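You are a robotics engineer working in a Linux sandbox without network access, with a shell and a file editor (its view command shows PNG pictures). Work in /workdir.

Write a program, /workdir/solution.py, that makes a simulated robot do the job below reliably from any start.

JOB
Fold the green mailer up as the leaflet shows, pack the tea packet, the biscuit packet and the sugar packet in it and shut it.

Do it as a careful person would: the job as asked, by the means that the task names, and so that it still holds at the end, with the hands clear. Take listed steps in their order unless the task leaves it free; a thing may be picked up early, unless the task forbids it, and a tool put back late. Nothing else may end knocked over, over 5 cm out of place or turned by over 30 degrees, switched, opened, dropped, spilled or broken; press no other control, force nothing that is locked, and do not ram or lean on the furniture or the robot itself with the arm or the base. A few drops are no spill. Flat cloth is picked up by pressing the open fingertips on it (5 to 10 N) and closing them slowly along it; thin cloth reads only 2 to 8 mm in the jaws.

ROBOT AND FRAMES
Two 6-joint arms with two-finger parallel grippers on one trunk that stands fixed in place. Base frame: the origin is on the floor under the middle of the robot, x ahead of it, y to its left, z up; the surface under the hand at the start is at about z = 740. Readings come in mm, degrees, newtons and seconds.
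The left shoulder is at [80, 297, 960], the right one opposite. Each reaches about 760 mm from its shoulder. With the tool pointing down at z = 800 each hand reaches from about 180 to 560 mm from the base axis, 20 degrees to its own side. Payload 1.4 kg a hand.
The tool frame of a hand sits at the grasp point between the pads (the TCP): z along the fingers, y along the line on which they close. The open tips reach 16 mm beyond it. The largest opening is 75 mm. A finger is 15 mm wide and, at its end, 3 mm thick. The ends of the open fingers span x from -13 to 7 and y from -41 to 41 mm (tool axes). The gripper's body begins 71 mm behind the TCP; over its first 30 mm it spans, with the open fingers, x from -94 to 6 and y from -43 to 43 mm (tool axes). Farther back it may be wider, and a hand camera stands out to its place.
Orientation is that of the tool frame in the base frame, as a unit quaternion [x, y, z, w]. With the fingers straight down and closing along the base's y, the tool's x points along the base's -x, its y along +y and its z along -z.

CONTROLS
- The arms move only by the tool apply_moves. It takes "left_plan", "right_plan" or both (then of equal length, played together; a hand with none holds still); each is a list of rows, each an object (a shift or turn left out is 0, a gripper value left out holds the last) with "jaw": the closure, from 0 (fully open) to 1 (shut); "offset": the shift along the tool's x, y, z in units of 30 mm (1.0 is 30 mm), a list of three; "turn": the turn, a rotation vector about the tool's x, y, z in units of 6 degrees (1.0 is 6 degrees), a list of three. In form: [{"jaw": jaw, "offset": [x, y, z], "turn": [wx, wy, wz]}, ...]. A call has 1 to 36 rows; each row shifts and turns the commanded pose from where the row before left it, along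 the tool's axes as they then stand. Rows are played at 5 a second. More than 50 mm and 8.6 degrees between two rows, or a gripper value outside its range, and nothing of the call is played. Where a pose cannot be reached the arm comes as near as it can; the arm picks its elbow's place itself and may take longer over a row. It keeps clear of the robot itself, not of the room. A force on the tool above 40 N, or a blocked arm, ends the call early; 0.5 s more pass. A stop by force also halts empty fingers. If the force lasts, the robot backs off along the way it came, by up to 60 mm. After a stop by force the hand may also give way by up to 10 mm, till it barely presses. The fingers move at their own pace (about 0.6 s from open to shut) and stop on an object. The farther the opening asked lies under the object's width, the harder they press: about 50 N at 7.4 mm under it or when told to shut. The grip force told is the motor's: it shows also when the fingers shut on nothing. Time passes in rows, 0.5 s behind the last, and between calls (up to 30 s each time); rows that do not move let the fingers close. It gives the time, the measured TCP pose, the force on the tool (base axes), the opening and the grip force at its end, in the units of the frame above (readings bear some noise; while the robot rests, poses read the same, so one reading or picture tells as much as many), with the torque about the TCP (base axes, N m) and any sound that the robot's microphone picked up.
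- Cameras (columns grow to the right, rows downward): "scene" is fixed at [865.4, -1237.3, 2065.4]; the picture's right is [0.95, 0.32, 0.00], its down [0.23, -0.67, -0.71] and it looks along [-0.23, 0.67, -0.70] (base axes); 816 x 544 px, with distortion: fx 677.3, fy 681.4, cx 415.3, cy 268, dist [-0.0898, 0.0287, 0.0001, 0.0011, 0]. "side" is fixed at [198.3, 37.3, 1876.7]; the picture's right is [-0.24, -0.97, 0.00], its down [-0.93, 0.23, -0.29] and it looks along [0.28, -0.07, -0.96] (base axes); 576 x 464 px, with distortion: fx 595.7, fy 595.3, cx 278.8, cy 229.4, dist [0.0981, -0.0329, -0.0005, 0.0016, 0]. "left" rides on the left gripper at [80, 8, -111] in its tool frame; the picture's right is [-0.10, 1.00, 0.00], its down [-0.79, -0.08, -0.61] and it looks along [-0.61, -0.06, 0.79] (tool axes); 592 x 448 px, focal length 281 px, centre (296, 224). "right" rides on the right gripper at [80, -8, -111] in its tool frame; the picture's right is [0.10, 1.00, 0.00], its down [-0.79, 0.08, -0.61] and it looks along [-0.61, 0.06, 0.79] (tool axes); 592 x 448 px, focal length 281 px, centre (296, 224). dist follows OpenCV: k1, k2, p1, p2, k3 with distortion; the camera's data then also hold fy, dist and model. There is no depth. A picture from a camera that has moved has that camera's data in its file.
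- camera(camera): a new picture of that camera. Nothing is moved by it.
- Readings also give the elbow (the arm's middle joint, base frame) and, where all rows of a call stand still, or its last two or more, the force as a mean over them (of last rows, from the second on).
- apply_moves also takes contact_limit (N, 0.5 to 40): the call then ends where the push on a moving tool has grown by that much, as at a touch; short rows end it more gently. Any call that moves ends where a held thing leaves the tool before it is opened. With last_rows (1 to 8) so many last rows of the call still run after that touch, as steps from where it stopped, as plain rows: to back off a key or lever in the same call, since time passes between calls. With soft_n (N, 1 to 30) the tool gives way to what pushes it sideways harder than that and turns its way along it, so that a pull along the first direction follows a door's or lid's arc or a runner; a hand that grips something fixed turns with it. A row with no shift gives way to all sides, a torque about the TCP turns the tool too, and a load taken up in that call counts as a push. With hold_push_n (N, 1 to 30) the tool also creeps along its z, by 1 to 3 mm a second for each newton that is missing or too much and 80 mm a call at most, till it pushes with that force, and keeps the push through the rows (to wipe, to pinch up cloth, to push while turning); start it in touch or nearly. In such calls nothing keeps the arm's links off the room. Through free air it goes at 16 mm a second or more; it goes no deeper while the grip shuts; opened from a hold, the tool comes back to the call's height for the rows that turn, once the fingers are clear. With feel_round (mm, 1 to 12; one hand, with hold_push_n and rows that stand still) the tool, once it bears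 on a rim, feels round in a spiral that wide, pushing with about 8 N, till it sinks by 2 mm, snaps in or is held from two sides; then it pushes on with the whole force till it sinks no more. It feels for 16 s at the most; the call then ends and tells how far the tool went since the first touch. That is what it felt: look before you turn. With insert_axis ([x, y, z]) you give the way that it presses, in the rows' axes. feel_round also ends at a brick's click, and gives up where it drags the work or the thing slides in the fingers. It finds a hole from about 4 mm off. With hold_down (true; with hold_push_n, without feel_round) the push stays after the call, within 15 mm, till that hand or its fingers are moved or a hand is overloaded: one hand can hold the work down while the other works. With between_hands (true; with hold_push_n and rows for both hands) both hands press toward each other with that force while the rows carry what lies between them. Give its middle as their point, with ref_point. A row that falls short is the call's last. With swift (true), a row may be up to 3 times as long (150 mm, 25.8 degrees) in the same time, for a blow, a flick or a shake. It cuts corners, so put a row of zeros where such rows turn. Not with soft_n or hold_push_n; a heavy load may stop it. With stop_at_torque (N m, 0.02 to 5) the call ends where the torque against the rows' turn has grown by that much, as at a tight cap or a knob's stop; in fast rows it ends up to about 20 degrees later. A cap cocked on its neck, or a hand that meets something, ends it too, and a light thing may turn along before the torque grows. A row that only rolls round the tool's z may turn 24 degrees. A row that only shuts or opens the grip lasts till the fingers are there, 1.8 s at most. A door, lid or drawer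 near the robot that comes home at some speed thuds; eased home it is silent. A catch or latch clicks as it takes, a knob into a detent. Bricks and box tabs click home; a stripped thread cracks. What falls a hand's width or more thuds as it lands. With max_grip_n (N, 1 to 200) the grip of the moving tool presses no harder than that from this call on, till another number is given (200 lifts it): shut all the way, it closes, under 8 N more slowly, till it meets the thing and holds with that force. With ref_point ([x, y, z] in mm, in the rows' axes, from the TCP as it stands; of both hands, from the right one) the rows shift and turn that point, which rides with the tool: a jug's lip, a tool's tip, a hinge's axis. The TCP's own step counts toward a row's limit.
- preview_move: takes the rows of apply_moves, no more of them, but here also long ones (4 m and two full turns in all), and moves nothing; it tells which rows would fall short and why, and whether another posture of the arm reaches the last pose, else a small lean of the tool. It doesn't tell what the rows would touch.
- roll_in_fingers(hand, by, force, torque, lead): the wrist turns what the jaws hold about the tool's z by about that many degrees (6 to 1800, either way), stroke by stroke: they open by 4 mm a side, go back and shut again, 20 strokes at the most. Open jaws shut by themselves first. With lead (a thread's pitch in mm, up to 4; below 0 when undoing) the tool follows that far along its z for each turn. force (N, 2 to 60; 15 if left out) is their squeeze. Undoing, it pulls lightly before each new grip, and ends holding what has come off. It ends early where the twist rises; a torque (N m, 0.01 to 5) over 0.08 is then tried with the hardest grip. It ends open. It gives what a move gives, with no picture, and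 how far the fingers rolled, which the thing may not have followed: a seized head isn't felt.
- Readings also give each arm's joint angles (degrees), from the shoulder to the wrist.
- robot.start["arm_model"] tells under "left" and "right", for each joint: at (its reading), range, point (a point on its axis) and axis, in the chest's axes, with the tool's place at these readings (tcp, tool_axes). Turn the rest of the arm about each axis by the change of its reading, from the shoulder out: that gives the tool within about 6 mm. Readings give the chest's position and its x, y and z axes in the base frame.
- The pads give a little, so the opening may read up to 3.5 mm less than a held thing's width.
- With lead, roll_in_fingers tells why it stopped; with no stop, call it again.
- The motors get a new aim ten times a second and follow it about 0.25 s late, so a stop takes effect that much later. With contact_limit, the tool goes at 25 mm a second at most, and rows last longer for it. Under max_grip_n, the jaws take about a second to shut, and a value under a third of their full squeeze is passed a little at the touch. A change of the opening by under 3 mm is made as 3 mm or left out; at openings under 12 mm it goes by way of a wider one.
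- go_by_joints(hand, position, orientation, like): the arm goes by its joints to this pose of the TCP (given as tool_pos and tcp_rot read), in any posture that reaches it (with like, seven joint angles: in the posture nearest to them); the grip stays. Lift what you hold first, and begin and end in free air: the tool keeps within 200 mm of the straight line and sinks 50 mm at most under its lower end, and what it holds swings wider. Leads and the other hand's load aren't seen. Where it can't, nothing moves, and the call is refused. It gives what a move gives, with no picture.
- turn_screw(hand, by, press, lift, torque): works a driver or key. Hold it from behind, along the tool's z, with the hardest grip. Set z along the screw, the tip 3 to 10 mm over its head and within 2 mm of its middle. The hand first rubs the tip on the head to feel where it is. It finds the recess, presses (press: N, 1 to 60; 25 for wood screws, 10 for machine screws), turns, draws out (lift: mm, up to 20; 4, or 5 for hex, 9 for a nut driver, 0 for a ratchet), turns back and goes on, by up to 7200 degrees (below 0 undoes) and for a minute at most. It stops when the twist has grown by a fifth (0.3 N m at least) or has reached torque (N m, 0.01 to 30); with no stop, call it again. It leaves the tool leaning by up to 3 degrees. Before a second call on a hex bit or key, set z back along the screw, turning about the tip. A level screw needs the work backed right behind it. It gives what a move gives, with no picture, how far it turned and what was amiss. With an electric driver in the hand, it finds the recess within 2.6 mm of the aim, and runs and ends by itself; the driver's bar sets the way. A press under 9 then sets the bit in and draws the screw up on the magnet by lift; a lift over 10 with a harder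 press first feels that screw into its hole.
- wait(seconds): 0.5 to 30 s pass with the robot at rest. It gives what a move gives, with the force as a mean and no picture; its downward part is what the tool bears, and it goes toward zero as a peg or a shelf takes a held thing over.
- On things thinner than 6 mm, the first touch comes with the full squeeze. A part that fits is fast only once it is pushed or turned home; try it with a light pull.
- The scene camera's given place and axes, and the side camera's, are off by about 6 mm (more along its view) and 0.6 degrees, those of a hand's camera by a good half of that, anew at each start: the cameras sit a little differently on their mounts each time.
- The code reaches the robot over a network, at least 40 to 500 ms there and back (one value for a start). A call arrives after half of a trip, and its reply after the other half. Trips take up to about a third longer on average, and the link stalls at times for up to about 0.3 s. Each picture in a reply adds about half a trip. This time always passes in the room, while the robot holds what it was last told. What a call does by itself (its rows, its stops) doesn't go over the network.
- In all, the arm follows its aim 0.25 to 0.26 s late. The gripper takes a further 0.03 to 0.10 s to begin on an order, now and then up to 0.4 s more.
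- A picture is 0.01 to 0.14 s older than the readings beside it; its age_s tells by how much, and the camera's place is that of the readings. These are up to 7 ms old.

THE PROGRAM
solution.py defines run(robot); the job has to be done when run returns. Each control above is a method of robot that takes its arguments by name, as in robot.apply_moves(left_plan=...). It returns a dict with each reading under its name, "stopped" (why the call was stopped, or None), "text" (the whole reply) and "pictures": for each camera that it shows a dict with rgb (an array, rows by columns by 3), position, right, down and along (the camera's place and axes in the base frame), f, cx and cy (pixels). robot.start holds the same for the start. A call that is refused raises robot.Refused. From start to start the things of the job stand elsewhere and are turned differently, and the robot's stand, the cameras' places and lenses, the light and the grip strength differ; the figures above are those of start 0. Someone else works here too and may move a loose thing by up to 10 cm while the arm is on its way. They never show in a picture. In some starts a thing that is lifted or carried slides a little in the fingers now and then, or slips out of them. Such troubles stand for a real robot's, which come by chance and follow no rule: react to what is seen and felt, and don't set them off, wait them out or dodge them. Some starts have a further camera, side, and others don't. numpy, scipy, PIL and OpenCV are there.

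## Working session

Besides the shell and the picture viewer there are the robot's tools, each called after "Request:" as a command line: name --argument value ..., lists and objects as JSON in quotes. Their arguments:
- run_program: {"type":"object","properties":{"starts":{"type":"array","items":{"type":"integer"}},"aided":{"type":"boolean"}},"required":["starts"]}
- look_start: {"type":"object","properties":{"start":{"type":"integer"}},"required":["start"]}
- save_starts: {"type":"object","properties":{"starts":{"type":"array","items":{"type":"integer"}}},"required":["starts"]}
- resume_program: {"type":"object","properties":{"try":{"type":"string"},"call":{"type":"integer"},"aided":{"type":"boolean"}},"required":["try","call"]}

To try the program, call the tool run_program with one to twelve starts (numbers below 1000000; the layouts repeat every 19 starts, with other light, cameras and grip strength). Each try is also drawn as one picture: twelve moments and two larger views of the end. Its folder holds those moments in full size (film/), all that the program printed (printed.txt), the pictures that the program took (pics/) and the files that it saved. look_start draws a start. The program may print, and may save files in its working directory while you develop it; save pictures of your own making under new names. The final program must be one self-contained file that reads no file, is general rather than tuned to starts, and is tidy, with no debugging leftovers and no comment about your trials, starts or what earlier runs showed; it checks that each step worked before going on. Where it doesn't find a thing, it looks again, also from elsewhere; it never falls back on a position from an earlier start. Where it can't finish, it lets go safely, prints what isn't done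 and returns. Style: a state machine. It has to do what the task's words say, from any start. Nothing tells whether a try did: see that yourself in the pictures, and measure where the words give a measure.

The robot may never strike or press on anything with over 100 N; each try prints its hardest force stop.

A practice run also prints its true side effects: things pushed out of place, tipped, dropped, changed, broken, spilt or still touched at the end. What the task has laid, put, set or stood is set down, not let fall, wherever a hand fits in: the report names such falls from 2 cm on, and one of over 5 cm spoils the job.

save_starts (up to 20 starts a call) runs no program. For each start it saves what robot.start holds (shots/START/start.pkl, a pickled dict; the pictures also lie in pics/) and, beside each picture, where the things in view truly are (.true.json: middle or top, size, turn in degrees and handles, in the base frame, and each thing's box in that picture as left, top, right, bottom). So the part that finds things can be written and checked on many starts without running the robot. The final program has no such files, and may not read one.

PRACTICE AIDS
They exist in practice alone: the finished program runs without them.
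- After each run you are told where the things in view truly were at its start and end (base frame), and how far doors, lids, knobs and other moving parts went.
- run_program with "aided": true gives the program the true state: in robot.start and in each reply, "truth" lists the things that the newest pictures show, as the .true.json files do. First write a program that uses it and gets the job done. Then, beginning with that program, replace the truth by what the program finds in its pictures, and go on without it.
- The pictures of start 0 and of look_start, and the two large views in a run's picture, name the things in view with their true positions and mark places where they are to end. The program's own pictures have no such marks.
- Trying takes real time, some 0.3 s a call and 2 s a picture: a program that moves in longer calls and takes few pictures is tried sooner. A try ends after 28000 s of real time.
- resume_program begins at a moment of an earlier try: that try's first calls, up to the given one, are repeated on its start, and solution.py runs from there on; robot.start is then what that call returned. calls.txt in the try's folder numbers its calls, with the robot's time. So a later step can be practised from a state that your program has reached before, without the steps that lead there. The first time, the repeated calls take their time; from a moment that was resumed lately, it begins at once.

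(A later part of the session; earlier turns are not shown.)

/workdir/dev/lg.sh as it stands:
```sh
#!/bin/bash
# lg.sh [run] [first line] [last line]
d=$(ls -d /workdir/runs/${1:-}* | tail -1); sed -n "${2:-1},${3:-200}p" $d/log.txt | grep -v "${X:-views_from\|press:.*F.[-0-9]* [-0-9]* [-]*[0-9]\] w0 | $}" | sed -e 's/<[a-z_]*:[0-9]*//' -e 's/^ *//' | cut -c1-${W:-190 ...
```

Request:
resume_program --try "083_start8" --call 296 --aided true

```text
start 8: the program ran to its end; ended at 818 s after 109 calls; force stops 0; side effects: none; picture: runs/091_start8/film.png
truly, at the start (base frame, mm): green mailer middle [398.0, 77.0, 741.0], turned -67.0 degrees; tea packet middle [440.0, 499.0, 748.0], turned -164.0 degrees; green mailer inside top [402.0, 78.0, 743.0], turned -67.0 degrees; biscuit packet middle [335.0, 408.0, 748.0], turned 163.0 degrees; sugar packet middle [503.0, -230.0, 748.0], turned -144.0 degrees; green mailer front wall middle [311.0, 39.0, 741.0], turned to -0.0 degrees (shut 90.0, open 0.0); green mailer right front ear middle [358.0, -67.0, 741.0], turned to -0.0 degrees (shut 90.0, open 0.0); green mailer left inner wall middle [315.0, 269.0, 741.0], turned to 0.0 degrees (shut 90.0, open 0.0); green mailer left front ear middle [266.0, 146.0, 741.0], turned to -0.0 degrees (shut 90.0, open 0.0); green mailer left wall top middle [331.0, 233.0, 741.0], turned to 0.0 degrees (shut 90.0, open 0.0); green mailer right outer wall middle [450.0, -43.0, 741.0], turned to -0.0 degrees (shut 90.0, open 0.0); green mailer left outer wall middle [347.0, 196.0, 741.0], turned to -0.0 degrees (shut 90.0, open 0.0); green mailer right wall top middle [465.0, -79.0, 741.0], turned to 0.0 degrees (shut 90.0, open 0.0); green mailer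 left back ear middle [438.0, 221.0, 741.0], turned to 0.0 degrees (shut 90.0, open 0.0); green mailer right inner wall middle [481.0, -115.0, 741.0], turned to 0.0 degrees (shut 90.0, open 0.0); green mailer back wall middle [486.0, 115.0, 741.0], turned to -0.0 degrees (shut 90.0, open 0.0)
truly, at the end (base frame, mm): green mailer middle [416.0, 11.0, 741.0], turned -90.0 degrees; tea packet middle [523.0, 452.0, 748.0], turned -179.0 degrees; green mailer inside top [420.0, 11.0, 743.0], turned -90.0 degrees; biscuit packet middle [368.0, 454.0, 748.0], turned -180.0 degrees; sugar packet middle [519.0, -409.0, 748.0], turned 179.0 degrees; green mailer left wall top middle [416.0, 101.0, 815.0], turned to 81.1 degrees (shut 90.0, open 0.0); green mailer left lid wing middle [478.0, 120.0, 872.0], turned to -1.2 degrees (shut 90.0, open 0.0); green mailer right wall top middle [416.0, -80.0, 815.0], turned to 90.3 degrees (shut 90.0, open 0.0); green mailer left front ear middle [384.0, 101.0, 777.0], turned to 89.5 degrees (shut 90.0, open 0.0); green mailer right lid wing middle [487.0, -97.0, 872.0], turned to -22.3 degrees (shut 90.0, open 0.0); green mailer left outer wall middle [416.0, 104.0, 778.0], turned to 89.7 degrees (shut 90.0, open 0.0); green mailer right front ear middle [383.0, -80.0, 777.0], turned to 89.5 degrees (shut 90.0, open 0.0); green mailer left inner wall middle [416.0, 97.0, 780.0], turned to 98.2 degrees (shut 90.0, open 0.0); green mailer right outer wall middle [416.0, -83.0, 778.0], turned to 89.6 degrees (shut 90.0, open 0.0); green mailer right inner wall middle [416.0, -76.0, 779.0], turned to 89.2 degrees (shut 90.0, open 0.0); green mailer left back ear middle [449.0, 101.0, 777.0], turned to 89.5 degrees (shut 90.0, open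 0.0)
truly, parts that move: green mailer front wall turns from 90 (shut) to 0 (open) degrees: -0 at the start, -0 to 90.7 on the way, 89.9 at the end; green mailer right front ear turns from 90 (shut) to 0 (open) degrees: -0 at the start, -0 to 90 on the way, 89.5 at the end; green mailer left inner wall turns from 90 (shut) to 0 (open) degrees: 0 at the start, 0 to 109.2 on the way, 98.2 at the end; green mailer left front ear turns from 90 (shut) to 0 (open) degrees: -0 at the start, -0 to 90 on the way, 89.5 at the end; green mailer left wall top turns from 90 (shut) to 0 (open) degrees: 0 at the start, 0 to 87.4 on the way, 81.1 at the end; green mailer right outer wall turns from 90 (shut) to 0 (open) degrees: -0 at the start, -0 to 90.3 on the way, 89.6 at the end; green mailer left outer wall turns from 90 (shut) to 0 (open) degrees: -0 at the start, -0 to 90.3 on the way, 89.7 at the end; green mailer right wall top turns from 90 (shut) to 0 (open) degrees: 0 at the start, 0 to 99.1 on the way, 90.3 at the end
```

```bash
cd /workdir; X='views_from\|take_wall\|grip:.*| $\|let_go.*| $' W=200 dev/lg.sh 091 16 190
```

```text
314 roll_side:1547  l at[69 6 25] e[0 -5 -1] F[2 -3 2] w50.6 g1 | Linne=80 Lrim=64
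319 right_back_wall:1519  r at[72 5 100] e[0 3 0] F[1 -3 0] w60.3 g0 | 
320 right_back_wall:1520  r at[70 8 85] e[-2 0 -1] F[0 -3 1] w60.3 g0 | 
321 right_back_wall:1522  r at[69 11 77] e[-3 3 7] F[2 -2 14] w59.8 g0 | RBear=76
322 right_back_wall:1523  r at[66 -4 74] e[-6 1 6] F[2 0 10] w60.1 g0 | back=91
323 right_back_wall:1524  r at[67 -2 73] e[-5 3 5] F[1 1 8] w48.1 g0 | 
324 seat_side:1561  l at[75 12 18] e[-5 1 -3] F[-3 1 16] w30.0 g0 | Linne=76 Lrim=87
325 seat_side:1562  l at[82 10 20] e[2 -1 -3] F[-1 -1 0] w30.2 g1 | box(412,15,742,-92,0)
! 326 stopped in row 4 (left hand): the held thing left the tool; the commanded pose is now the measured one
329 seat_side:1564  r at[70 -1 70] e[-2 4 2] F[0 -2 12] w47.9 g0 | Linne=108 Lrim=72 box(411,12,742,-91,0)
330 seat_side:1564  l at[88 7 21] e[-2 -4 -2] F[0 -2 -1] w9.7 g1 | 
330 seat_side:1564  l at[88 7 21] e[-2 -4 -2] F[0 -2 -1] w9.7 g1 | 
! 331 heard: click, click
331 seat_side:1565  l at[82 10 15] e[-7 -1 -6] F[-2 0 19] w9.4 g0 | Linne=100 Lrim=81 RBear=74
332 seat_side:1566  l at[78 10 16] e[-10 -1 -5] F[0 0 17] w14.5 g0 | Linne=98
338 grip:861  r at[69 -2 71] e[-3 3 3] F[0 -1 4] w59.8 g0 | box(413,12,742,-90,1)
340 let_go:1415  r at[121 -10 94] e[2 -1 -1] F[-1 -1 -1] w60.1 g0 | Lwing=-1 RBear=66 box(412,10,741,-91,0)
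STATE side_walls call 340 t 691 clock 19:40:13
LOOK 0.2s 343 conf 0.88 box (412.0, 10.0, 741.0, -91.0, 0) err [-5.1 -5. ] 0.1 | fron?=89 back?=91 Loute=90 Lrim=81 Linne=98 LFear=90 LBear?=90 RFear=84 RBear=66 Rwing=-22
344 raise_side:1493  r at[285 3 86] e[0 -3 -4] F[-2 -2 0] w0.0 g43 | 
350 raise_side:1501  l at[55 -57 58] e[3 -2 -4] F[0 -3 0] w2.3 g36 | box(412,14,761,-90,10)
351 raise_side:1502  r at[212 8 24] e[0 2 -1] F[0 2 -2] w0.0 g43 | 
352 raise_side:1503  l at[42 -58 41] e[-1 2 -2] F[0 2 16] w2.3 g35 | Route=10 Rrim=9 Rinne=8 back=89 box(413,13,742,-90,0)
353 raise_side:1505  r at[209 15 54] e[4 -2 -7] F[3 3 -2] w63.8 g0 l at[42 -59 41] e[-1 1 -3] F[2 2 16] w2.3 g36 | Route=24 Rrim=19 Rinne=14 back=84 RBear=70
354 raise_side:1505  r at[116 14 115] e[-5 -3 7] F[5 0 2] w64.0 g0 l at[42 -58 41] e[-1 2 -3] F[3 2 16] w2.3 g35 | Route=90 Rrim=5 Rinne=-8 RBear=90
355 raise_side:1506  r at[97 10 110] e[-4 -6 2] F[2 -2 -1] w64.0 g0 l at[42 -58 41] e[-1 2 -2] F[1 1 16] w2.3 g36 | RFear=90 Rrim=24 Rinne=4
356 wait 5 w2.3,64.0 | 
357 raise_side:1508  r at[241 16 89] e[1 -1 -1] F[0 0 -1] w64.0 g0 l at[42 -58 41] e[-1 2 -3] F[1 2 17] w2.3 g35 | RFear=87 Route=48 Rrim=18 Rinne=1 back=88
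358 let_go:1412  l at[43 -58 45] e[0 2 1] F[0 -1 -2] w2.3 g35 | box(415,11,744,-90,0)
359 grip:861  l at[47 -64 40] e[4 -4 -3] F[0 0 1] w36.3 g0 | box(415,11,741,-90,0)
STATE side_walls call 361 t 738 clock 19:42:09
LOOK 0.9s 364 conf 0.89 box (415.0, 11.0, 741.0, -90.0, 0) err [-4.9 -4.4] -0.0 | fron?=90 back?=88 Loute=90 Lrim=81 Linne=98 LFear=90 LBear=90 Route=47 Rrim=17(-4) Rinne=1(+6) RFear=87 RBear?=90(-5) 
365 roll_side:1534  r at[222 16 126] e[2 -1 -4] F[-2 -3 0] w64.0 g0 | RBear=85
371 roll_side:1535  l at[40 -58 43] e[-3 2 0] F[0 2 18] w2.3 g35 | 
372 roll_side:1539  r at[217 17 50] e[0 0 -2] F[1 0 1] w64.0 g0 | 
373 roll_side:1540  r at[119 12 104] e[-2 -5 -4] F[1 1 -3] w64.0 g0 l at[39 -58 43] e[-4 2 0] F[2 0 17] w2.3 g34 | RFear=89 Route=84 Rrim=20 RBear=89
374 roll_side:1540  r at[92 4 91] e[4 -9 -10] F[4 -3 2] w64.0 g0 l at[39 -57 44] e[-4 2 0] F[2 2 17] w2.3 g36 | Route=90 Rrim=48 Rinne=11
375 roll_side:1541  r at[86 3 76] e[-3 -8 -5] F[3 -2 3] w64.0 g0 l at[39 -58 43] e[-4 2 0] F[2 0 16] w2.3 g35 | Rrim=81
376 roll_side:1541  r at[70 1 54] e[-12 -8 -4] F[2 -1 3] w64.0 g0 l at[39 -58 43] e[-4 2 0] F[2 0 17] w2.3 g35 | Rrim=99 Rinne=16
377 roll_side:1541  r at[67 1 31] e[-19 -5 -2] F[1 -3 2] w56.3 g0 l at[39 -58 44] e[-4 2 0] F[2 1 17] w2.3 g35 | Rinne=38
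378 roll_side:1547  r at[69 6 25] e[0 -5 -1] F[2 -3 2] w50.4 g0 | Rinne=45
379 seat_side:1561  r at[77 11 20] e[-3 0 -1] F[0 -1 17] w30.0 g1 | Rrim=94 Rinne=68
380 seat_side:1562  r at[80 10 20] e[0 -1 -3] F[2 -1 0] w30.2 g1 | Rrim=95 Rinne=67
! 381 stopped in row 4 (right hand): the held thing left the tool; the commanded pose is now the measured one
384 seat_side:1564  l at[39 -58 43] e[-4 2 0] F[2 1 15] w2.3 g35 | Rrim=69 Rinne=110
385 seat_side:1564  r at[90 11 22] e[0 0 -1] F[0 1 -3] w10.5 g1 | 
385 seat_side:1564  r at[90 11 22] e[0 0 -1] F[0 1 -3] w10.5 g1 | 
386 seat_side:1565  r at[88 11 21] e[-2 0 0] F[1 -1 27] w10.5 g2 | 
387 seat_side:1566  r at[83 12 22] e[-5 1 1] F[3 -3 25] w14.7 g1 | 
! 388 stopped in row 9 (right hand): the held thing left the tool; the commanded pose is now the measured one
391 seat_side:1564  l at[39 -58 43] e[-4 2 0] F[2 1 15] w2.3 g35 | Rrim=77 Rinne=103
! 392 heard: click, click
392 seat_side:1564  r at[91 10 20] e[1 -1 -3] F[0 0 -3] w10.3 g2 | Rrim=81 Rinne=98
392 seat_side:1564  r at[91 10 20] e[1 -1 -3] F[0 0 -3] w10.3 g2 | 
393 seat_side:1565  r at[90 10 15] e[0 -1 -6] F[-1 -1 29] w9.9 g0 | Rrim=90 Rinne=90
394 seat_side:1566  r at[85 10 16] e[-3 -1 -5] F[2 -2 29] w14.1 g1 | 
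STATE side_walls call 402 t 813 clock 19:45:53
LOOK 0.2s 405 conf 0.86 box (416.0, 11.0, 741.0, -90.0, 0) err [-4.8 -5. ] 0.1 | fron?=90 back?=88 Loute=90 Lrim=81 Linne=98 LFear=90 LBear=90 Route=90 Rrim=90(-9) Rinne=89(+10) RFear=90 RBear?=90 Rwi
STATE fill_box call 405 t 818 clock 19:46:01
END 405 t 818 19:46:01 {'find the flat mailer': 1, 'put the tea packet aside': 1, 'put the biscuit packet aside': 1, 'put the sugar packet aside': 1, 'move the blank into place': 2, 'measure the arms 
```

```bash
cd /workdir; cat src/e_folding.py
```

```text
# ---------------------------------------------------------------- folding

def on(panel, xyz, angles):
    """A point of a panel and the panel's axes, in the mailer's frame."""
    frame = fold(angles)[panel]
    return frame.to_room(xyz), frame.axes


def against(box, hand, panel, xy, angles, attitude, force, opening=0, finger=0, gap=0):
    """The aim at which the fingers push on a panel's outer face."""
    point, axes = on(panel, (*xy, 0), angles)
    inward = axes[:, 2]
    point = point - inward * (clearance(attitude, opening, finger, inward) + gap)
    return box.aim(hand, point, attitude, opening, force * inward, finger)


def in_room(box, hand, *attitude):
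    """An attitude that is given for a mailer standing square to the robot, in this mailer's frame."""
    return rz(SIDE[hand] * (box.yaw + 90)) @ tool(*attitude)


def press(job, hand, xy, attitude, force, above=40, nearer=0):
    """Holds the card down with the shut fingertips, which come from above and from nearer to the front."""
    def at(height, push=0, nearer=0):
        return job.box.aim(hand, (xy[0], xy[1] - nearer, CARD + clearance(attitude) + height), attitude, 0, -push * UP)

    job.fly({hand: at(above, 0, nearer)})
    job.go(hand, [at(20, 0, nearer)] * (above > 40) + [at(6), at(-2)], step=15)
    job.go(hand, at(0, force))


def touched(job, hand, finger=0):
    """Where a fingertip is, in the mailer's frame."""
    arm = job.arm[hand]
    return job.box.tip_of(hand, arm.here(*arm.goal[3:]), finger)


def drag_blank(job, middle, turn, force=7):
    """Slides and turns the flat blank under the fingertips of both hands."""
    start = job.box.to_room([0, 40, 0])

    def at(hand, share, z, push=0):
        spin = turn * (share - 0.5)
        return Frame(start + (middle - start) * share, ROOM.axes).aim(
            hand, (105 * cs(spin), -105 * SIDE[hand] * sn(spin), z + 2), (30, -50, -45), 0, -push * UP)

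    def stroke(hand):
        aims = [at(hand, share, CARD, force) for share in np.linspace(0, 1, 9)]
        return aims[:1] + [b._replace(force=b.force + 0.6 * force * (b.p - a.p) / max(norm(b.p - a.p), 1.2))
                           for a, b in zip(aims, aims[1:])]

    job.fly({hand: at(hand, 0, 60) for hand in HANDS})
    job.move({hand: [at(hand, 0, 10), at(hand, 0, 1)] for hand in HANDS}, step=12)
    job.move({hand: stroke(hand) for hand in HANDS}, step=12, hold=1)
    for hand in HANDS:
        job.settle(hand, 5, 40)
    job.tracker.box = Frame(middle - rz(job.box.yaw + turn) @ [0, 40, 0], rz(job.box.yaw + turn))


def pry_ear(job, radius=54, push=12):
    """Lifts the right front ear by pushing on its cut edge, so that a finger can get under the blank."""
    box, attitude, opening, y = job.box, leaning(10, 4), 40, -92
    holder, z = in_room(box, L, 25, -14, -20), clearance(attitude, opening, -1)

    def at(x, z, force=NONE):
        return box.aim(R, (x, y, z), attitude, opening, force, -1)

    job.fly({L: box.aim(L, (55, y, 60), holder), R: at(156, 60)})
    press(job, L, (55, y), holder, 22)
    job.go(R, [at(156, z + height) for height in (12, 8, 4, 0)] + [at(156, z, -3 * UP)], step=15)
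    z, hold = touched(job, R, -1)[2], job.goal(L)
    job.go(R, at(144, z, (-2, 0, -3)), step=5)
    job.move({R: at(144, z, (-push, 0, -3)), L: hold._replace(force=hold.force + box.axes @ [0.4 * push, 0, 0])})
    crease, angle, lift = touched(job, R, -1)[0] - radius, 0, 1.0
    for _ in range(10):
        turn = ry(-angle - 12)
        job.go(R, at(crease + radius * turn[0, 0], z + radius * turn[2, 0], turn @ [-push, 0, lift]), step=5)
        tip = touched(job, R, -1)
        reached = np.degrees(np.arctan2(tip[2] - z, tip[0] - crease))
        angle, lift = max(angle, reached), lift + 0.8 * (reached < angle + 6)
        if angle > 55:
            break
    job.move({R: [raised(job.goal(R), 0), at(crease + radius + 5, radius + 20)], L: hold})


def break_front_crease(job):
    """Takes the raised ear between the fingers, lifts the front wall by it, and bends the ear straight again."""
    box, fork = job.box, (62, -75, -90)

    def under(x, y, z, force=NONE):
        return box.aim(R, (x, y, z), fork, 60, force, -1)

    def at(angle, opening=0, force=0, ear=0):
        point, axes = on('right front ear', (121, -100, 1.5), {'front': angle, 'right front ear': ear})
        return box.aim(R, point, axes @ rx(28) @ tool(*fork), opening, force * axes[:, 2])

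    z = clearance(fork, 60, -1)
    job.fly({R: under(140, -142, 60)})
    press(job, L, (15, 0), (25, -10, 10), 19)
    job.go(R, under(140, -140, z + 10), step=35)
    job.go(R, [under(140, -139, z + 5), under(140, -138, z), under(140, -138, z - 2, -2 * UP)])
    z = touched(job, R, -1)[2] + 2
    job.go(R, [under(140, -138, z), under(132, -108, z), under(123, -108, z + 1)], step=6)
    job.go(R, at(28, 20), step=5)
    if job.grip(R, 0) < 1:
        raise Halt('the fingers missed the ear')
    job.go(R, [at(36, 0, 4), at(48, 0, 4), at(62, 0, 4.5), at(74, 0, 5, -8), at(74, 0, 5, -28)], step=6, turn=4, hold=8)
    job.go(R, [at(66, 0, 3), at(45), at(30)], step=6, turn=4)
    job.grip(R, 26)
    job.go(R, drawn_back(job.goal(R), 55))


def break_back_crease(job, x=55):
    """Swings the floor up about the back crease while the back wall is held down, then sets the floor down again."""
    box, front, fork = job.box, job.angle('front'), (62, -75, -90)

    def on_wall(angle, y, depth=0, bend=0):
        point, axes = on('front', (x, y, depth), {'front': front + bend})
        return rx(-angle) @ (point - [0, 59, 1.5]) + [0, 59, 1.5], rx(-angle) @ axes[:, 2]

    def lift(angle, force, y=-95, attitude=fork, opening=62):
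        point, inward = on_wall(angle, y, 0, 2 * force)
        return box.aim(R, point - inward * clearance(attitude, opening, -1, inward), attitude, opening, force * inward, -1)

    def straddle(angle, opening):
        attitude = np.clip(105 - angle - front, 25, 62), *fork[1:]
        point = on_wall(angle, -98, 1.5)[0]
        return box.aim(R, (*point[:2], max(point[2], clearance(attitude, opening) + 8)), attitude, opening)

    outside = lift(0, 0)._replace(p=lift(0, 0).p + box.axes @ [0, -60, -2])
    job.fly({R: raised(outside, 50)})
    press(job, L, (30, 104), (50, 45, -60), 15)
    job.go(R, outside)
    job.settle(R, 3)
    job.go(R, raised(lift(0, 0), -2), step=12)
    job.go(R, [lift(5, 1), lift(15, 2), lift(25, 2.5)] + [lift(angle, 2.7) for angle in (40, 55, 70, 85, 100, 110, 117)],
           step=14)
    job.wait(8)
    job.go(R, [lift(105, 1), lift(90, 0), lift(76, 0), lift(72, 0, -88, (25, *fork[1:]), 72)], step=15)
    job.go(R, [straddle(70, 72), straddle(62, 34)], step=12, hold=2)
    job.go(L, [raised(job.goal(L), 0), box.aim(L, (120, 130, 50), (50, 40, -60)),
               box.aim(L, (230, 130, 100), (45, 20, -70))])
    job.go(R, [straddle(angle, 30) for angle in (50, 38, 26, 14, 3)], step=12)
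    job.go(R, drawn_back(straddle(3, 30), 60))


def bend_back_wall(job):
    """Bends the back wall far over the floor, so that it springs back to about upright."""
    box, holder, start = job.box, (52, -60, -90), job.angle('back') - 8
    pusher = in_room(box, L, 58, 1, -138)

    def at(angle, force, x=55):
        attitude = in_room(box, L, np.interp(angle, (90, 150), (58, 48)), 1, -138)
        aim = against(box, L, 'lid', (x, 143), {'back': angle, 'lid': min(0, (142 - angle) * 1.8)}, attitude, 0)
        return aim._replace(force=box.axes @ rx(angle)[:, 2] * force)

    job.fly({R: box.aim(R, (20, -70, 70), holder), L: box.aim(L, (195, 150, 80), in_room(box, L, 55, -8, -125))})
    press(job, R, (0, -31), holder, 13, above=25)
    job.go(L, [box.aim(L, (130, 142, 66), pusher), at(start - 3, 0, 75), at(start, 0)], step=15)
    for angles in ((55, 70, 85, 100, 115), (130, 140), (150, 158), (164, 170)):
        job.go(L, [at(angle, np.interp(angle, (45, 130, 142, 170), (0, 5.5, 6, 10))) for angle in angles if angle > start],
               step=10)
    job.wait(15)
    job.go(L, [at(*way) for way in ((155, 6), (140, 3.5), (120, 1.5), (100, 0), (80, 0))], step=15)
    job.go(L, [box.aim(L, (175, 115, 95), pusher), box.aim(L, (225, 50, 110), (35, 0, -60))])


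def bend_front_wall(job):
    """Bends the front wall far over the floor, so that it springs back to about upright."""
    box, attitude, holder, start = job.box, (55, -75, -90), (35, -12, 0), job.angle('front') - 6

    def at(angle, force=None, y=-119):
        if force is None:
            force = min((angle - start) / 10, np.interp(angle, (62, 90, 120, 146, 152), (4.5, 5.6, 7.6, 7.8, 8.8)))
        return against(box, R, 'front', (15, y), {'front': angle}, attitude, force)

    outside = against(box, R, 'front', (30, -150), {'front': min(start, 28)}, attitude, 0)
    job.fly({R: raised(outside, 70)})
    press(job, L, (15, 24), holder, 14, nearer=22)
    job.go(R, [outside, at(start, 0)], step=15)
    for angles in ((32, 45, 60, 75, 90), (105, 120), (132, 146), (152,)):
        job.sweep(R, [[at(angle) for angle in angles if angle > start]])
        if job.miss(R)[2] < -20:
            raise Halt('the fingertips slid down the front wall')
    job.wait(25)
    job.sweep(R, [[at(*way) for way in ((130, 3), (110, 1), (90, 0), (72, 0))]], step=15)
    job.go(L, [raised(job.goal(L), 0)] + [box.aim(L, place, holder) for place in ((15, 0, 25), (30, -5, 70))])


def on_front_wall(job, hand, x, height, tilt):
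    """Gives a function for aims at which the fingers straddle the front wall."""
    def at(box=job.box, opening=0, lift=0, down=0, angle=job.angle('front')):
        point = on('front', (x, -59 - height, 1.5), {'front': angle})[0]
        return box.aim(hand, point + lift * UP, tool(tilt, 0, 0), opening, -down * UP)

    return at


def take_wall(job, hand, at, force, opening=40):
    """Straddles a wall from above and grips it."""
    job.fly({hand: at(opening=opening, lift=75)})
    job.settle(hand, 3)
    job.go(hand, at(opening=opening), step=15, hold=1)
    if job.miss(hand)[2] > 12 or job.grip(hand, 0, max_grip_n=force) < 1:
        raise Halt('the fingers missed the wall')


def let_go(job, hand, opening=34):
    """Takes the force off, opens the fingers and draws them back till they are above the walls."""
    job.go(hand, raised(job.goal(hand), 0))
    job.grip(hand, opening)
    goal = job.goal(hand)
    job.go(hand, drawn_back(goal, (fingertip(goal)[2] - TABLE - 95) / goal.R[2, 2]), step=30)


def slide_box(job, place):
    """Slides the mailer by its front wall."""
    box, at = job.box, on_front_wall(job, R, 35, 47, 0)
    job.make_room(R)
    take_wall(job, R, at, 20, 44)
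    turn = wrap(place.yaw - box.yaw)
    job.go(R, [at(Frame(box.origin + (place.origin - box.origin) * share, rz(turn * share) @ box.axes))
               for share in np.linspace(0, 1, 7)[1:]], step=10, turn=4, hold=2)
    job.tracker.box = place
    let_go(job, R, 30)


EAR_ATTITUDES = {'front': np.array([(0, 45, -45, -120), (30, 45, -30, -120), (60, 45, -15, -120)]),
                 'back': np.array([(0, 48, -12, -85), (30, 50, -12, -90), (60, 55, -15, -90), (90, 60, -30, -90),
                                   (120, 65, -30, -90)])}


def look_up(table, key):
    return np.array([np.interp(key, table[:, 0], column) for column in table.T[1:]])


def bend_ear(job, hand, wall, start, top=135):
    """Bends an ear well past square with the shut fingertips, while the other hand holds the floor down."""
    box, table, along = job.box, EAR_ATTITUDES[wall], -1 if wall == 'front' else 1

    def at(angle, force, gap=0, x=131):
        angles = {wall: np.interp(angle, (10, 75), (job.angle(wall), 93)), f'right {wall} ear': angle}
        aim = against(box, hand, f'right {wall} ear', (x, 81 * along), angles, look_up(table, angle), force, gap=gap)
        return aim._replace(force=aim.force - force * np.interp(angle, (70, 130), (0, 0.9)) * UP)

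    outside = at(min(start, 40), 0, 10, 165)
    job.fly({hand: outside})
    job.settle(hand, 3)
    job.go(hand, at(min(start, 40), 0, 10))
    job.settle(hand)
    job.sweep(hand, [[at(angle, 0.3 + angle / 42) for angle in angles if angle >= min(start, 40)]
                     for angles in ((0, 15, 30, 45), (60, 75, 90), (105, 120, top))], step=10)
    job.wait(5)
    job.sweep(hand, [[at(120, 1.5), at(105, 0.5), at(85, 0), at(65, 0), at(65, 0, 20)]], step=15)
    job.go(hand, box.aim(hand, (165, 25 * along, 95), look_up(table, 70)), step=30)
    job.tracker.angles[f'{hand} {wall} ear'] = 80


# Outer wall's angle, bend of rim and inner wall together, hand's tilt, opening, push, and distance from the rim.
SIDE_WAY = np.array([(20, 8, 55, 0, 1, 45), (28, 12, 55, 30, 1.2, 45), (38, 15, 55, 64, 1.2, 45),
                     (52, 18, 52, 64, 1.2, 45), (66, 22, 45, 64, 1.5, 45), (80, 28, 38, 64, 2, 45),
                     (90, 40, 30, 64, 3.2, 45), (90, 52, 25, 64, 3, 45), (90, 68, 20, 64, 3, 38),
                     (90, 85, 16, 64, 3, 32), (90, 105, 14, 64, 3, 35), (90, 120, 10, 64, 3, 40),
                     (90, 135, 5, 64, 3, 47), (90, 150, 0, 56, 3, 52)])


def side_angles(hand, outer, bend, rim_share=0.5):
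    return {f'{hand} outer': outer, f'{hand} rim': bend * rim_share, f'{hand} inner': bend * (1 - rim_share)}


def side_aim(box, hand, outer, bend, tilt, opening, push, distance, gap=0):
    """The aim at which the upper finger pushes the inner wall up, over and down into the box."""
    aim = against(box, hand, 'right inner', (173 + distance, 6), side_angles(R, outer, bend),
                  leaning(tilt, np.interp(outer, (20, 60), (18, 34))), push, opening, 1, gap)
    if bend <= 60:
        return aim._replace(force=aim.force - 0.4 * push * UP)
    force = -np.interp(bend, (60, 105, 135, 178), (2.5, 2, 3, 4)), 0, -np.interp(bend, (60, 90, 135, 178), (2, 4, 4.5, 3))
    return aim._replace(force=box.aim(hand, NONE, (0, 0, 0), force=force).force)


def hold_for_side(job, holder):
    """Grips the front wall. Gives the function for the holder's aims."""
    at = on_front_wall(job, holder, 43, 42, 36)
    take_wall(job, holder, at, 40, 44)
    return at


def raise_side(job, hand):
    """Tips the mailer, gets the fingers under the flat side wall and bends that up against the ears."""
    box, holder, attitude = job.box, OTHER[hand], leaning(55, 18)
    job.fly({hand: box.aim(hand, (285, 6, 90), attitude)})
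    hold = hold_for_side(job, holder)

    def tipped(share):
        flip = -SIDE[holder]
        turn, corner = rx(-5 * share) @ ry(10 * flip * share), np.array([93 * flip, 59, 0])
        return hold(Frame(box.to_room(corner - turn @ corner), box.axes @ turn), angle=89)

    job.go(holder, [tipped(0), tipped(0.5), tipped(1)], step=10, turn=3)
    job.go(hand, [box.aim(hand, (x, 6, z), attitude) for x, z in ((280, 28), (255, 25), (212, 25))], step=15)
    job.go(holder, [tipped(0.5), tipped(0), hold(down=16, angle=89)], step=10, turn=3)
    rising = [side_aim(box, hand, *way) for way in SIDE_WAY[:6]]
    job.sweep(hand, [rising[:3], rising[3:]], step=7)
    job.sweep(hand, [[side_aim(box, hand, 90, 28, 34, 64, 2.5, 45)]])
    job.wait(5)
    job.sweep(hand, [[raised(aim, 0) for aim in rising[:1:-1]] + [side_aim(box, hand, 38, 15, 55, 64, 0, 90, 10)]])
    let_go(job, holder, 36)


def right_back_wall(job, hand, force=10):
    """Brings the back wall upright by pressing on the ears and drawing them together. The hand stays there."""
    box = job.box

    def at(y, z, force=NONE):
        return box.aim(hand, (72, y, z), (60, -5, -8), 60, force)

    job.fly({hand: at(2, 100)})
    job.go(hand, at(8, 86), step=12)
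    job.settle(hand)
    job.go(hand, [at(8, 70), at(8, 70, -force * UP)], step=8)
    job.go(hand, at(-5, 68, (0, -2, -force)), step=3, hold=2)
    job.go(hand, job.goal(hand)._replace(w=48), hold=2)


def roll_side(job, hand):
    """Rolls the inner wall over the ears and down into the box, till the fingers are astride the side wall."""
    box, holder, outer = job.box, OTHER[hand], job.angle(f'{hand} outer')

    def behind(angle, tilt, opening, push, gap=0):
        return against(box, hand, 'right outer', (143, 6), {'right outer': angle}, leaning(tilt, 34), push, opening, -1, gap)

    job.fly({hand: side_aim(box, hand, 38, 15, 55, 64, 0, 110, -30)})
    job.go(holder, hold_for_side(job, holder)(down=16, angle=89))
    if job.angle(f'{hand} rim') + job.angle(f'{hand} inner') < 70:
        ways = SIDE_WAY[2:][SIDE_WAY[2:, 0] >= min(outer - 12, 80)]
        aims = [side_aim(box, hand, *way) for way in ways]
        job.go(hand, [side_aim(box, hand, 38, 15, 55, 64, 0, 90, 15), side_aim(box, hand, *ways[0, :4], 0, 45, 15)], step=20)
        job.sweep(hand, [aims[:-8], aims[-8:-6]], step=7)
        job.sweep(hand, [aims[-6:-4], aims[-4:-2], aims[-2:]], step=7, share=0.5)
    else:
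        start = behind(min(outer, 48), 55, 75, 0, 6)
        job.go(hand, [drawn_back(start, 50), start], step=15)
        job.sweep(hand, [[behind(70, 50, 75, 1.5), behind(90, 38, 70, 3)],
                         [behind(90, 18, 62, 3), behind(90, 0, 58, 3)]], step=7)
    job.go(hand, raised(astride(job, hand, 52, 0), 5), step=4, hold=2)
    if job.miss(hand)[2] > 20:
        raise Halt('the fingers did not get astride the side wall')


def astride(job, hand, opening, force):
    """The aim at which the outer finger lies on a side wall and the palm presses on its rim."""
    x = min(95 - opening / 2, 90.5)
    aim = job.box.aim(hand, (x, 11, 21), leaning(0, 34), opening, force * np.array([-0.06, 0, -1]))
    return aim._replace(contact=np.array([6, SIDE[hand] * (88 - x), -57]))


def seat_side(job, hand):
    """Bends the rim square under the palm, then holds the wall together and presses on it till its tabs click."""
    job.go(hand, [astride(job, hand, opening, 21) for opening in (52, 52, 47, 42, 37, 32, 30)], hold=2)
    job.go(hand, raised(astride(job, hand, 30, 0), 2))
    for opening, force in ((10.5, 24), (10, 30), (8, 30), (8, 35)):
        job.go(hand, raised(astride(job, hand, opening, 0), 2), hold=4)
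        job.go(hand, astride(job, hand, opening, force), hold=2)
        job.go(hand, astride(job, hand, 14, force), hold=2)
        if job.clicks >= 2:
            break


def lock_side(job, hand, first):
    """Rolls a side wall up and seats it. Tells whether its tabs were heard to click."""
    holder, job.clicks = OTHER[hand], 0
    roll_side(job, hand)
    if first:
        let_go(job, holder, 36)
        right_back_wall(job, holder)
    seat_side(job, hand)
    let_go(job, hand, 34 if job.clicks else 75)
    let_go(job, holder, 60 if first else 36)
    return job.clicks > 0


# The wing's angle, the hand's tilt, the opening and the push.
WING_WAY = ((0, 58, 0, 0.5), (10, 58, 0, 2), (24, 58, 0, 3.6), (42, 60, 0, 3.4), (60, 62, 0, 3), (77, 64, 40, 2.8),
            (93, 66, 68, 2.6), (108, 68, 68, 2.6), (124, 70, 62, 2.4), (138, 70, 48, 2))


def bend_wing(job, hand, start, top=162):
    """Pushes a wing round, then pinches it against the lid, so that it springs back to just past square."""
    box, holder, lid, back = job.box, OTHER[hand], job.angle('lid'), job.angle('back')

    def at(angle, tilt, opening, push, gap=0, x=None):
        angles = {'back': np.interp(angle, (0, 10), (back, 90.5)), 'right wing': angle,
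                  'lid': np.interp(angle, (0, 24, 45, 60, 95, 140), (lid, max(9, lid + 7), 8, 6, 2, -2))}
        xy = x or np.interp(angle, (24, 60), (134, 129)), np.interp(angle, (24, 60), (189, 196))
        return against(box, hand, 'right wing', xy, angles, (tilt, 0, 0), push, opening, 1, gap)

    def pinch(x, angle):
        gap = (82 - x) * sn(angle) / -cs(angle)
        return box.aim(hand, on('lid', (x, 196, 1.5 + gap / 2), {'back': 90, 'lid': -2})[0], (70, 0, 0), 3 + gap)

    job.fly({hand: box.aim(hand, (200, 70, 170), (50, 0, 0))})
    hold = on_front_wall(job, holder, 40, 50, 38)
    take_wall(job, holder, hold, 50, 32)
    job.go(holder, hold(down=14))
    job.go(hand, [at(0, 58, 0, 0, 14, 175), at(0, 58, 0, 0, 14)])
    job.settle(hand, 3)
    job.sweep(hand, [[at(*way) for way in WING_WAY[i:j]] for i, j in ((0, 3), (3, 4), (4, 5), (5, 7), (7, 10))], step=9)
    job.go(hand, [pinch(44, 142), pinch(41, 150), pinch(40, top)], step=3, hold=3)
    job.wait(3)
    job.go(hand, [pinch(41, 148), at(135, 70, 52, 0.8), at(120, 70, 66, 0.3), at(100, 68, 68, 0), at(85, 66, 68, 0),
                  at(85, 66, 68, 0, 50)], step=12)
    let_go(job, holder, 32)


def bend_tuck(job, start, top=94):
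    """Grips the tuck from the side and turns it about its crease."""
    box, lid, back, tilt = job.box, job.angle('lid'), job.angle('back'), 60

    def at(angle, lid, opening=0, distance=38, out=0, push=0, shear=0):
        angles = {'back': back, 'lid': lid, 'tuck': angle}
        point = on('tuck', (50 + out * sn(tilt), 246.5 + distance + out * cs(tilt), 1.5), angles)[0]
        return box.aim(R, point, rx(max(5, back + lid + angle - 90)) @ tool(tilt, 0, 0), opening,
                       rx(back + lid) @ [0, -push, -shear])

    job.make_room(R)
    job.fly({R: at(start, lid, 50, 20, 55)})
    job.settle(R, 3)
    job.go(R, at(start, lid, 50), step=15, hold=1)
    job.go(R, at(start, lid + 4, 20))
    if job.grip(R, 0, max_grip_n=40) < 1:
        raise Halt('the fingers missed the tuck')
    job.go(R, [at(angle, np.interp(angle, (0, 24, 50, 94), (lid + 5, 10, 4, -9)), push=5,
                  shear=np.interp(angle, (0, 24, 88), (0, 0.5, 0.8)))
               for angle in (3, 9, 16, 24, 36, 48, 60, 72, 83, top) if angle > start], step=10, turn=4)
    job.wait(20)
    job.go(R, [at(*angles, push=2) for angles in ((80, -5), (66, -3), (54, -2))])
    job.grip(R, 30)
    job.go(R, at(54, -2, 30, out=60), step=20)


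def shut_lid(job, tuck, lid, x=10):
    """Folds the tuck in with one finger, lowers the lid with the other till the tuck has entered, and presses it shut."""
    box, back = job.box, 90.5

    def on_tuck(lid, angle, lean, opening, force, gap=0):
        attitude = rx(lean) @ tool(np.interp(angle, (55, 100), (54, 45)), 0, 0)
        aim = against(box, R, 'tuck', (x, 292.5), {'back': back, 'lid': lid, 'tuck': angle}, attitude, 0, opening, 1, gap)
        return aim._replace(force=-force * UP)

    def on_lid(lid, opening=None, lean=None, push=None):
        angles = {'back': back, 'lid': lid, 'tuck': 111}
        point, axes = on('lid', (x, 214.5, 0), angles)
        span = point - on('tuck', (x, 292.5, 0), angles)[0]
        attitude = (rx(lean or np.degrees(np.arctan2(span[2], span[1]))) @ tool(np.interp(lid, (8, 40), (45, 38)), 0, 0))
        opening = opening or norm(span) + 2
        force = axes @ [0, -np.interp(lid, (25, 45, 65), (4.5, 2.5, 1)), np.interp(lid, (8, 22, 35), (0.5, 2, 1.3))]
        return box.aim(R, point - axes[:, 2] * clearance(attitude, opening, -1, axes[:, 2]), attitude, opening,
                       force if push is None else -push * UP, -1)

    job.make_room(R)
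    above = on_tuck(lid, tuck, 8, 72, 0, 20)
    job.fly({R: above._replace(p=above.p + box.axes @ [110, 0, 0])})
    job.go(R, above, step=30, max_grip_n=10)
    job.settle(R, 3)
    job.go(R, on_tuck(lid, tuck, 8, 72, 0))
    job.go(R, [on_tuck(lid + 5, tuck + 4, 6, 72, 1), on_tuck(lid + 10, tuck + 12, 3, 72, 2)], step=6)
    job.go(R, [on_tuck(lid + 12, 76, 0, 72, 2.6), on_tuck(lid + 10, 88, -4, 66, 3)], step=6)
    job.go(R, on_tuck(lid + 8, 100, -8, 57, 3.2), step=6)
    job.go(R, on_lid(lid + 8), step=5, hold=2)
    for angles in ((16, 24), (32, 40), (48, 56), (65,)):
        job.go(R, [on_lid(angle) for angle in angles], step=7, turn=4)
    job.go(R, [on_lid(67, 50, 32, 1.5), on_lid(70, 60, 15, 2)], step=6)
    job.go(R, [on_lid(angle, 70, 12, push) for angle, push in ((76, 2), (83, 3), (90, 4), (90, 10))], step=6)
    job.wait(30)
    job.rise(R, 150)
```

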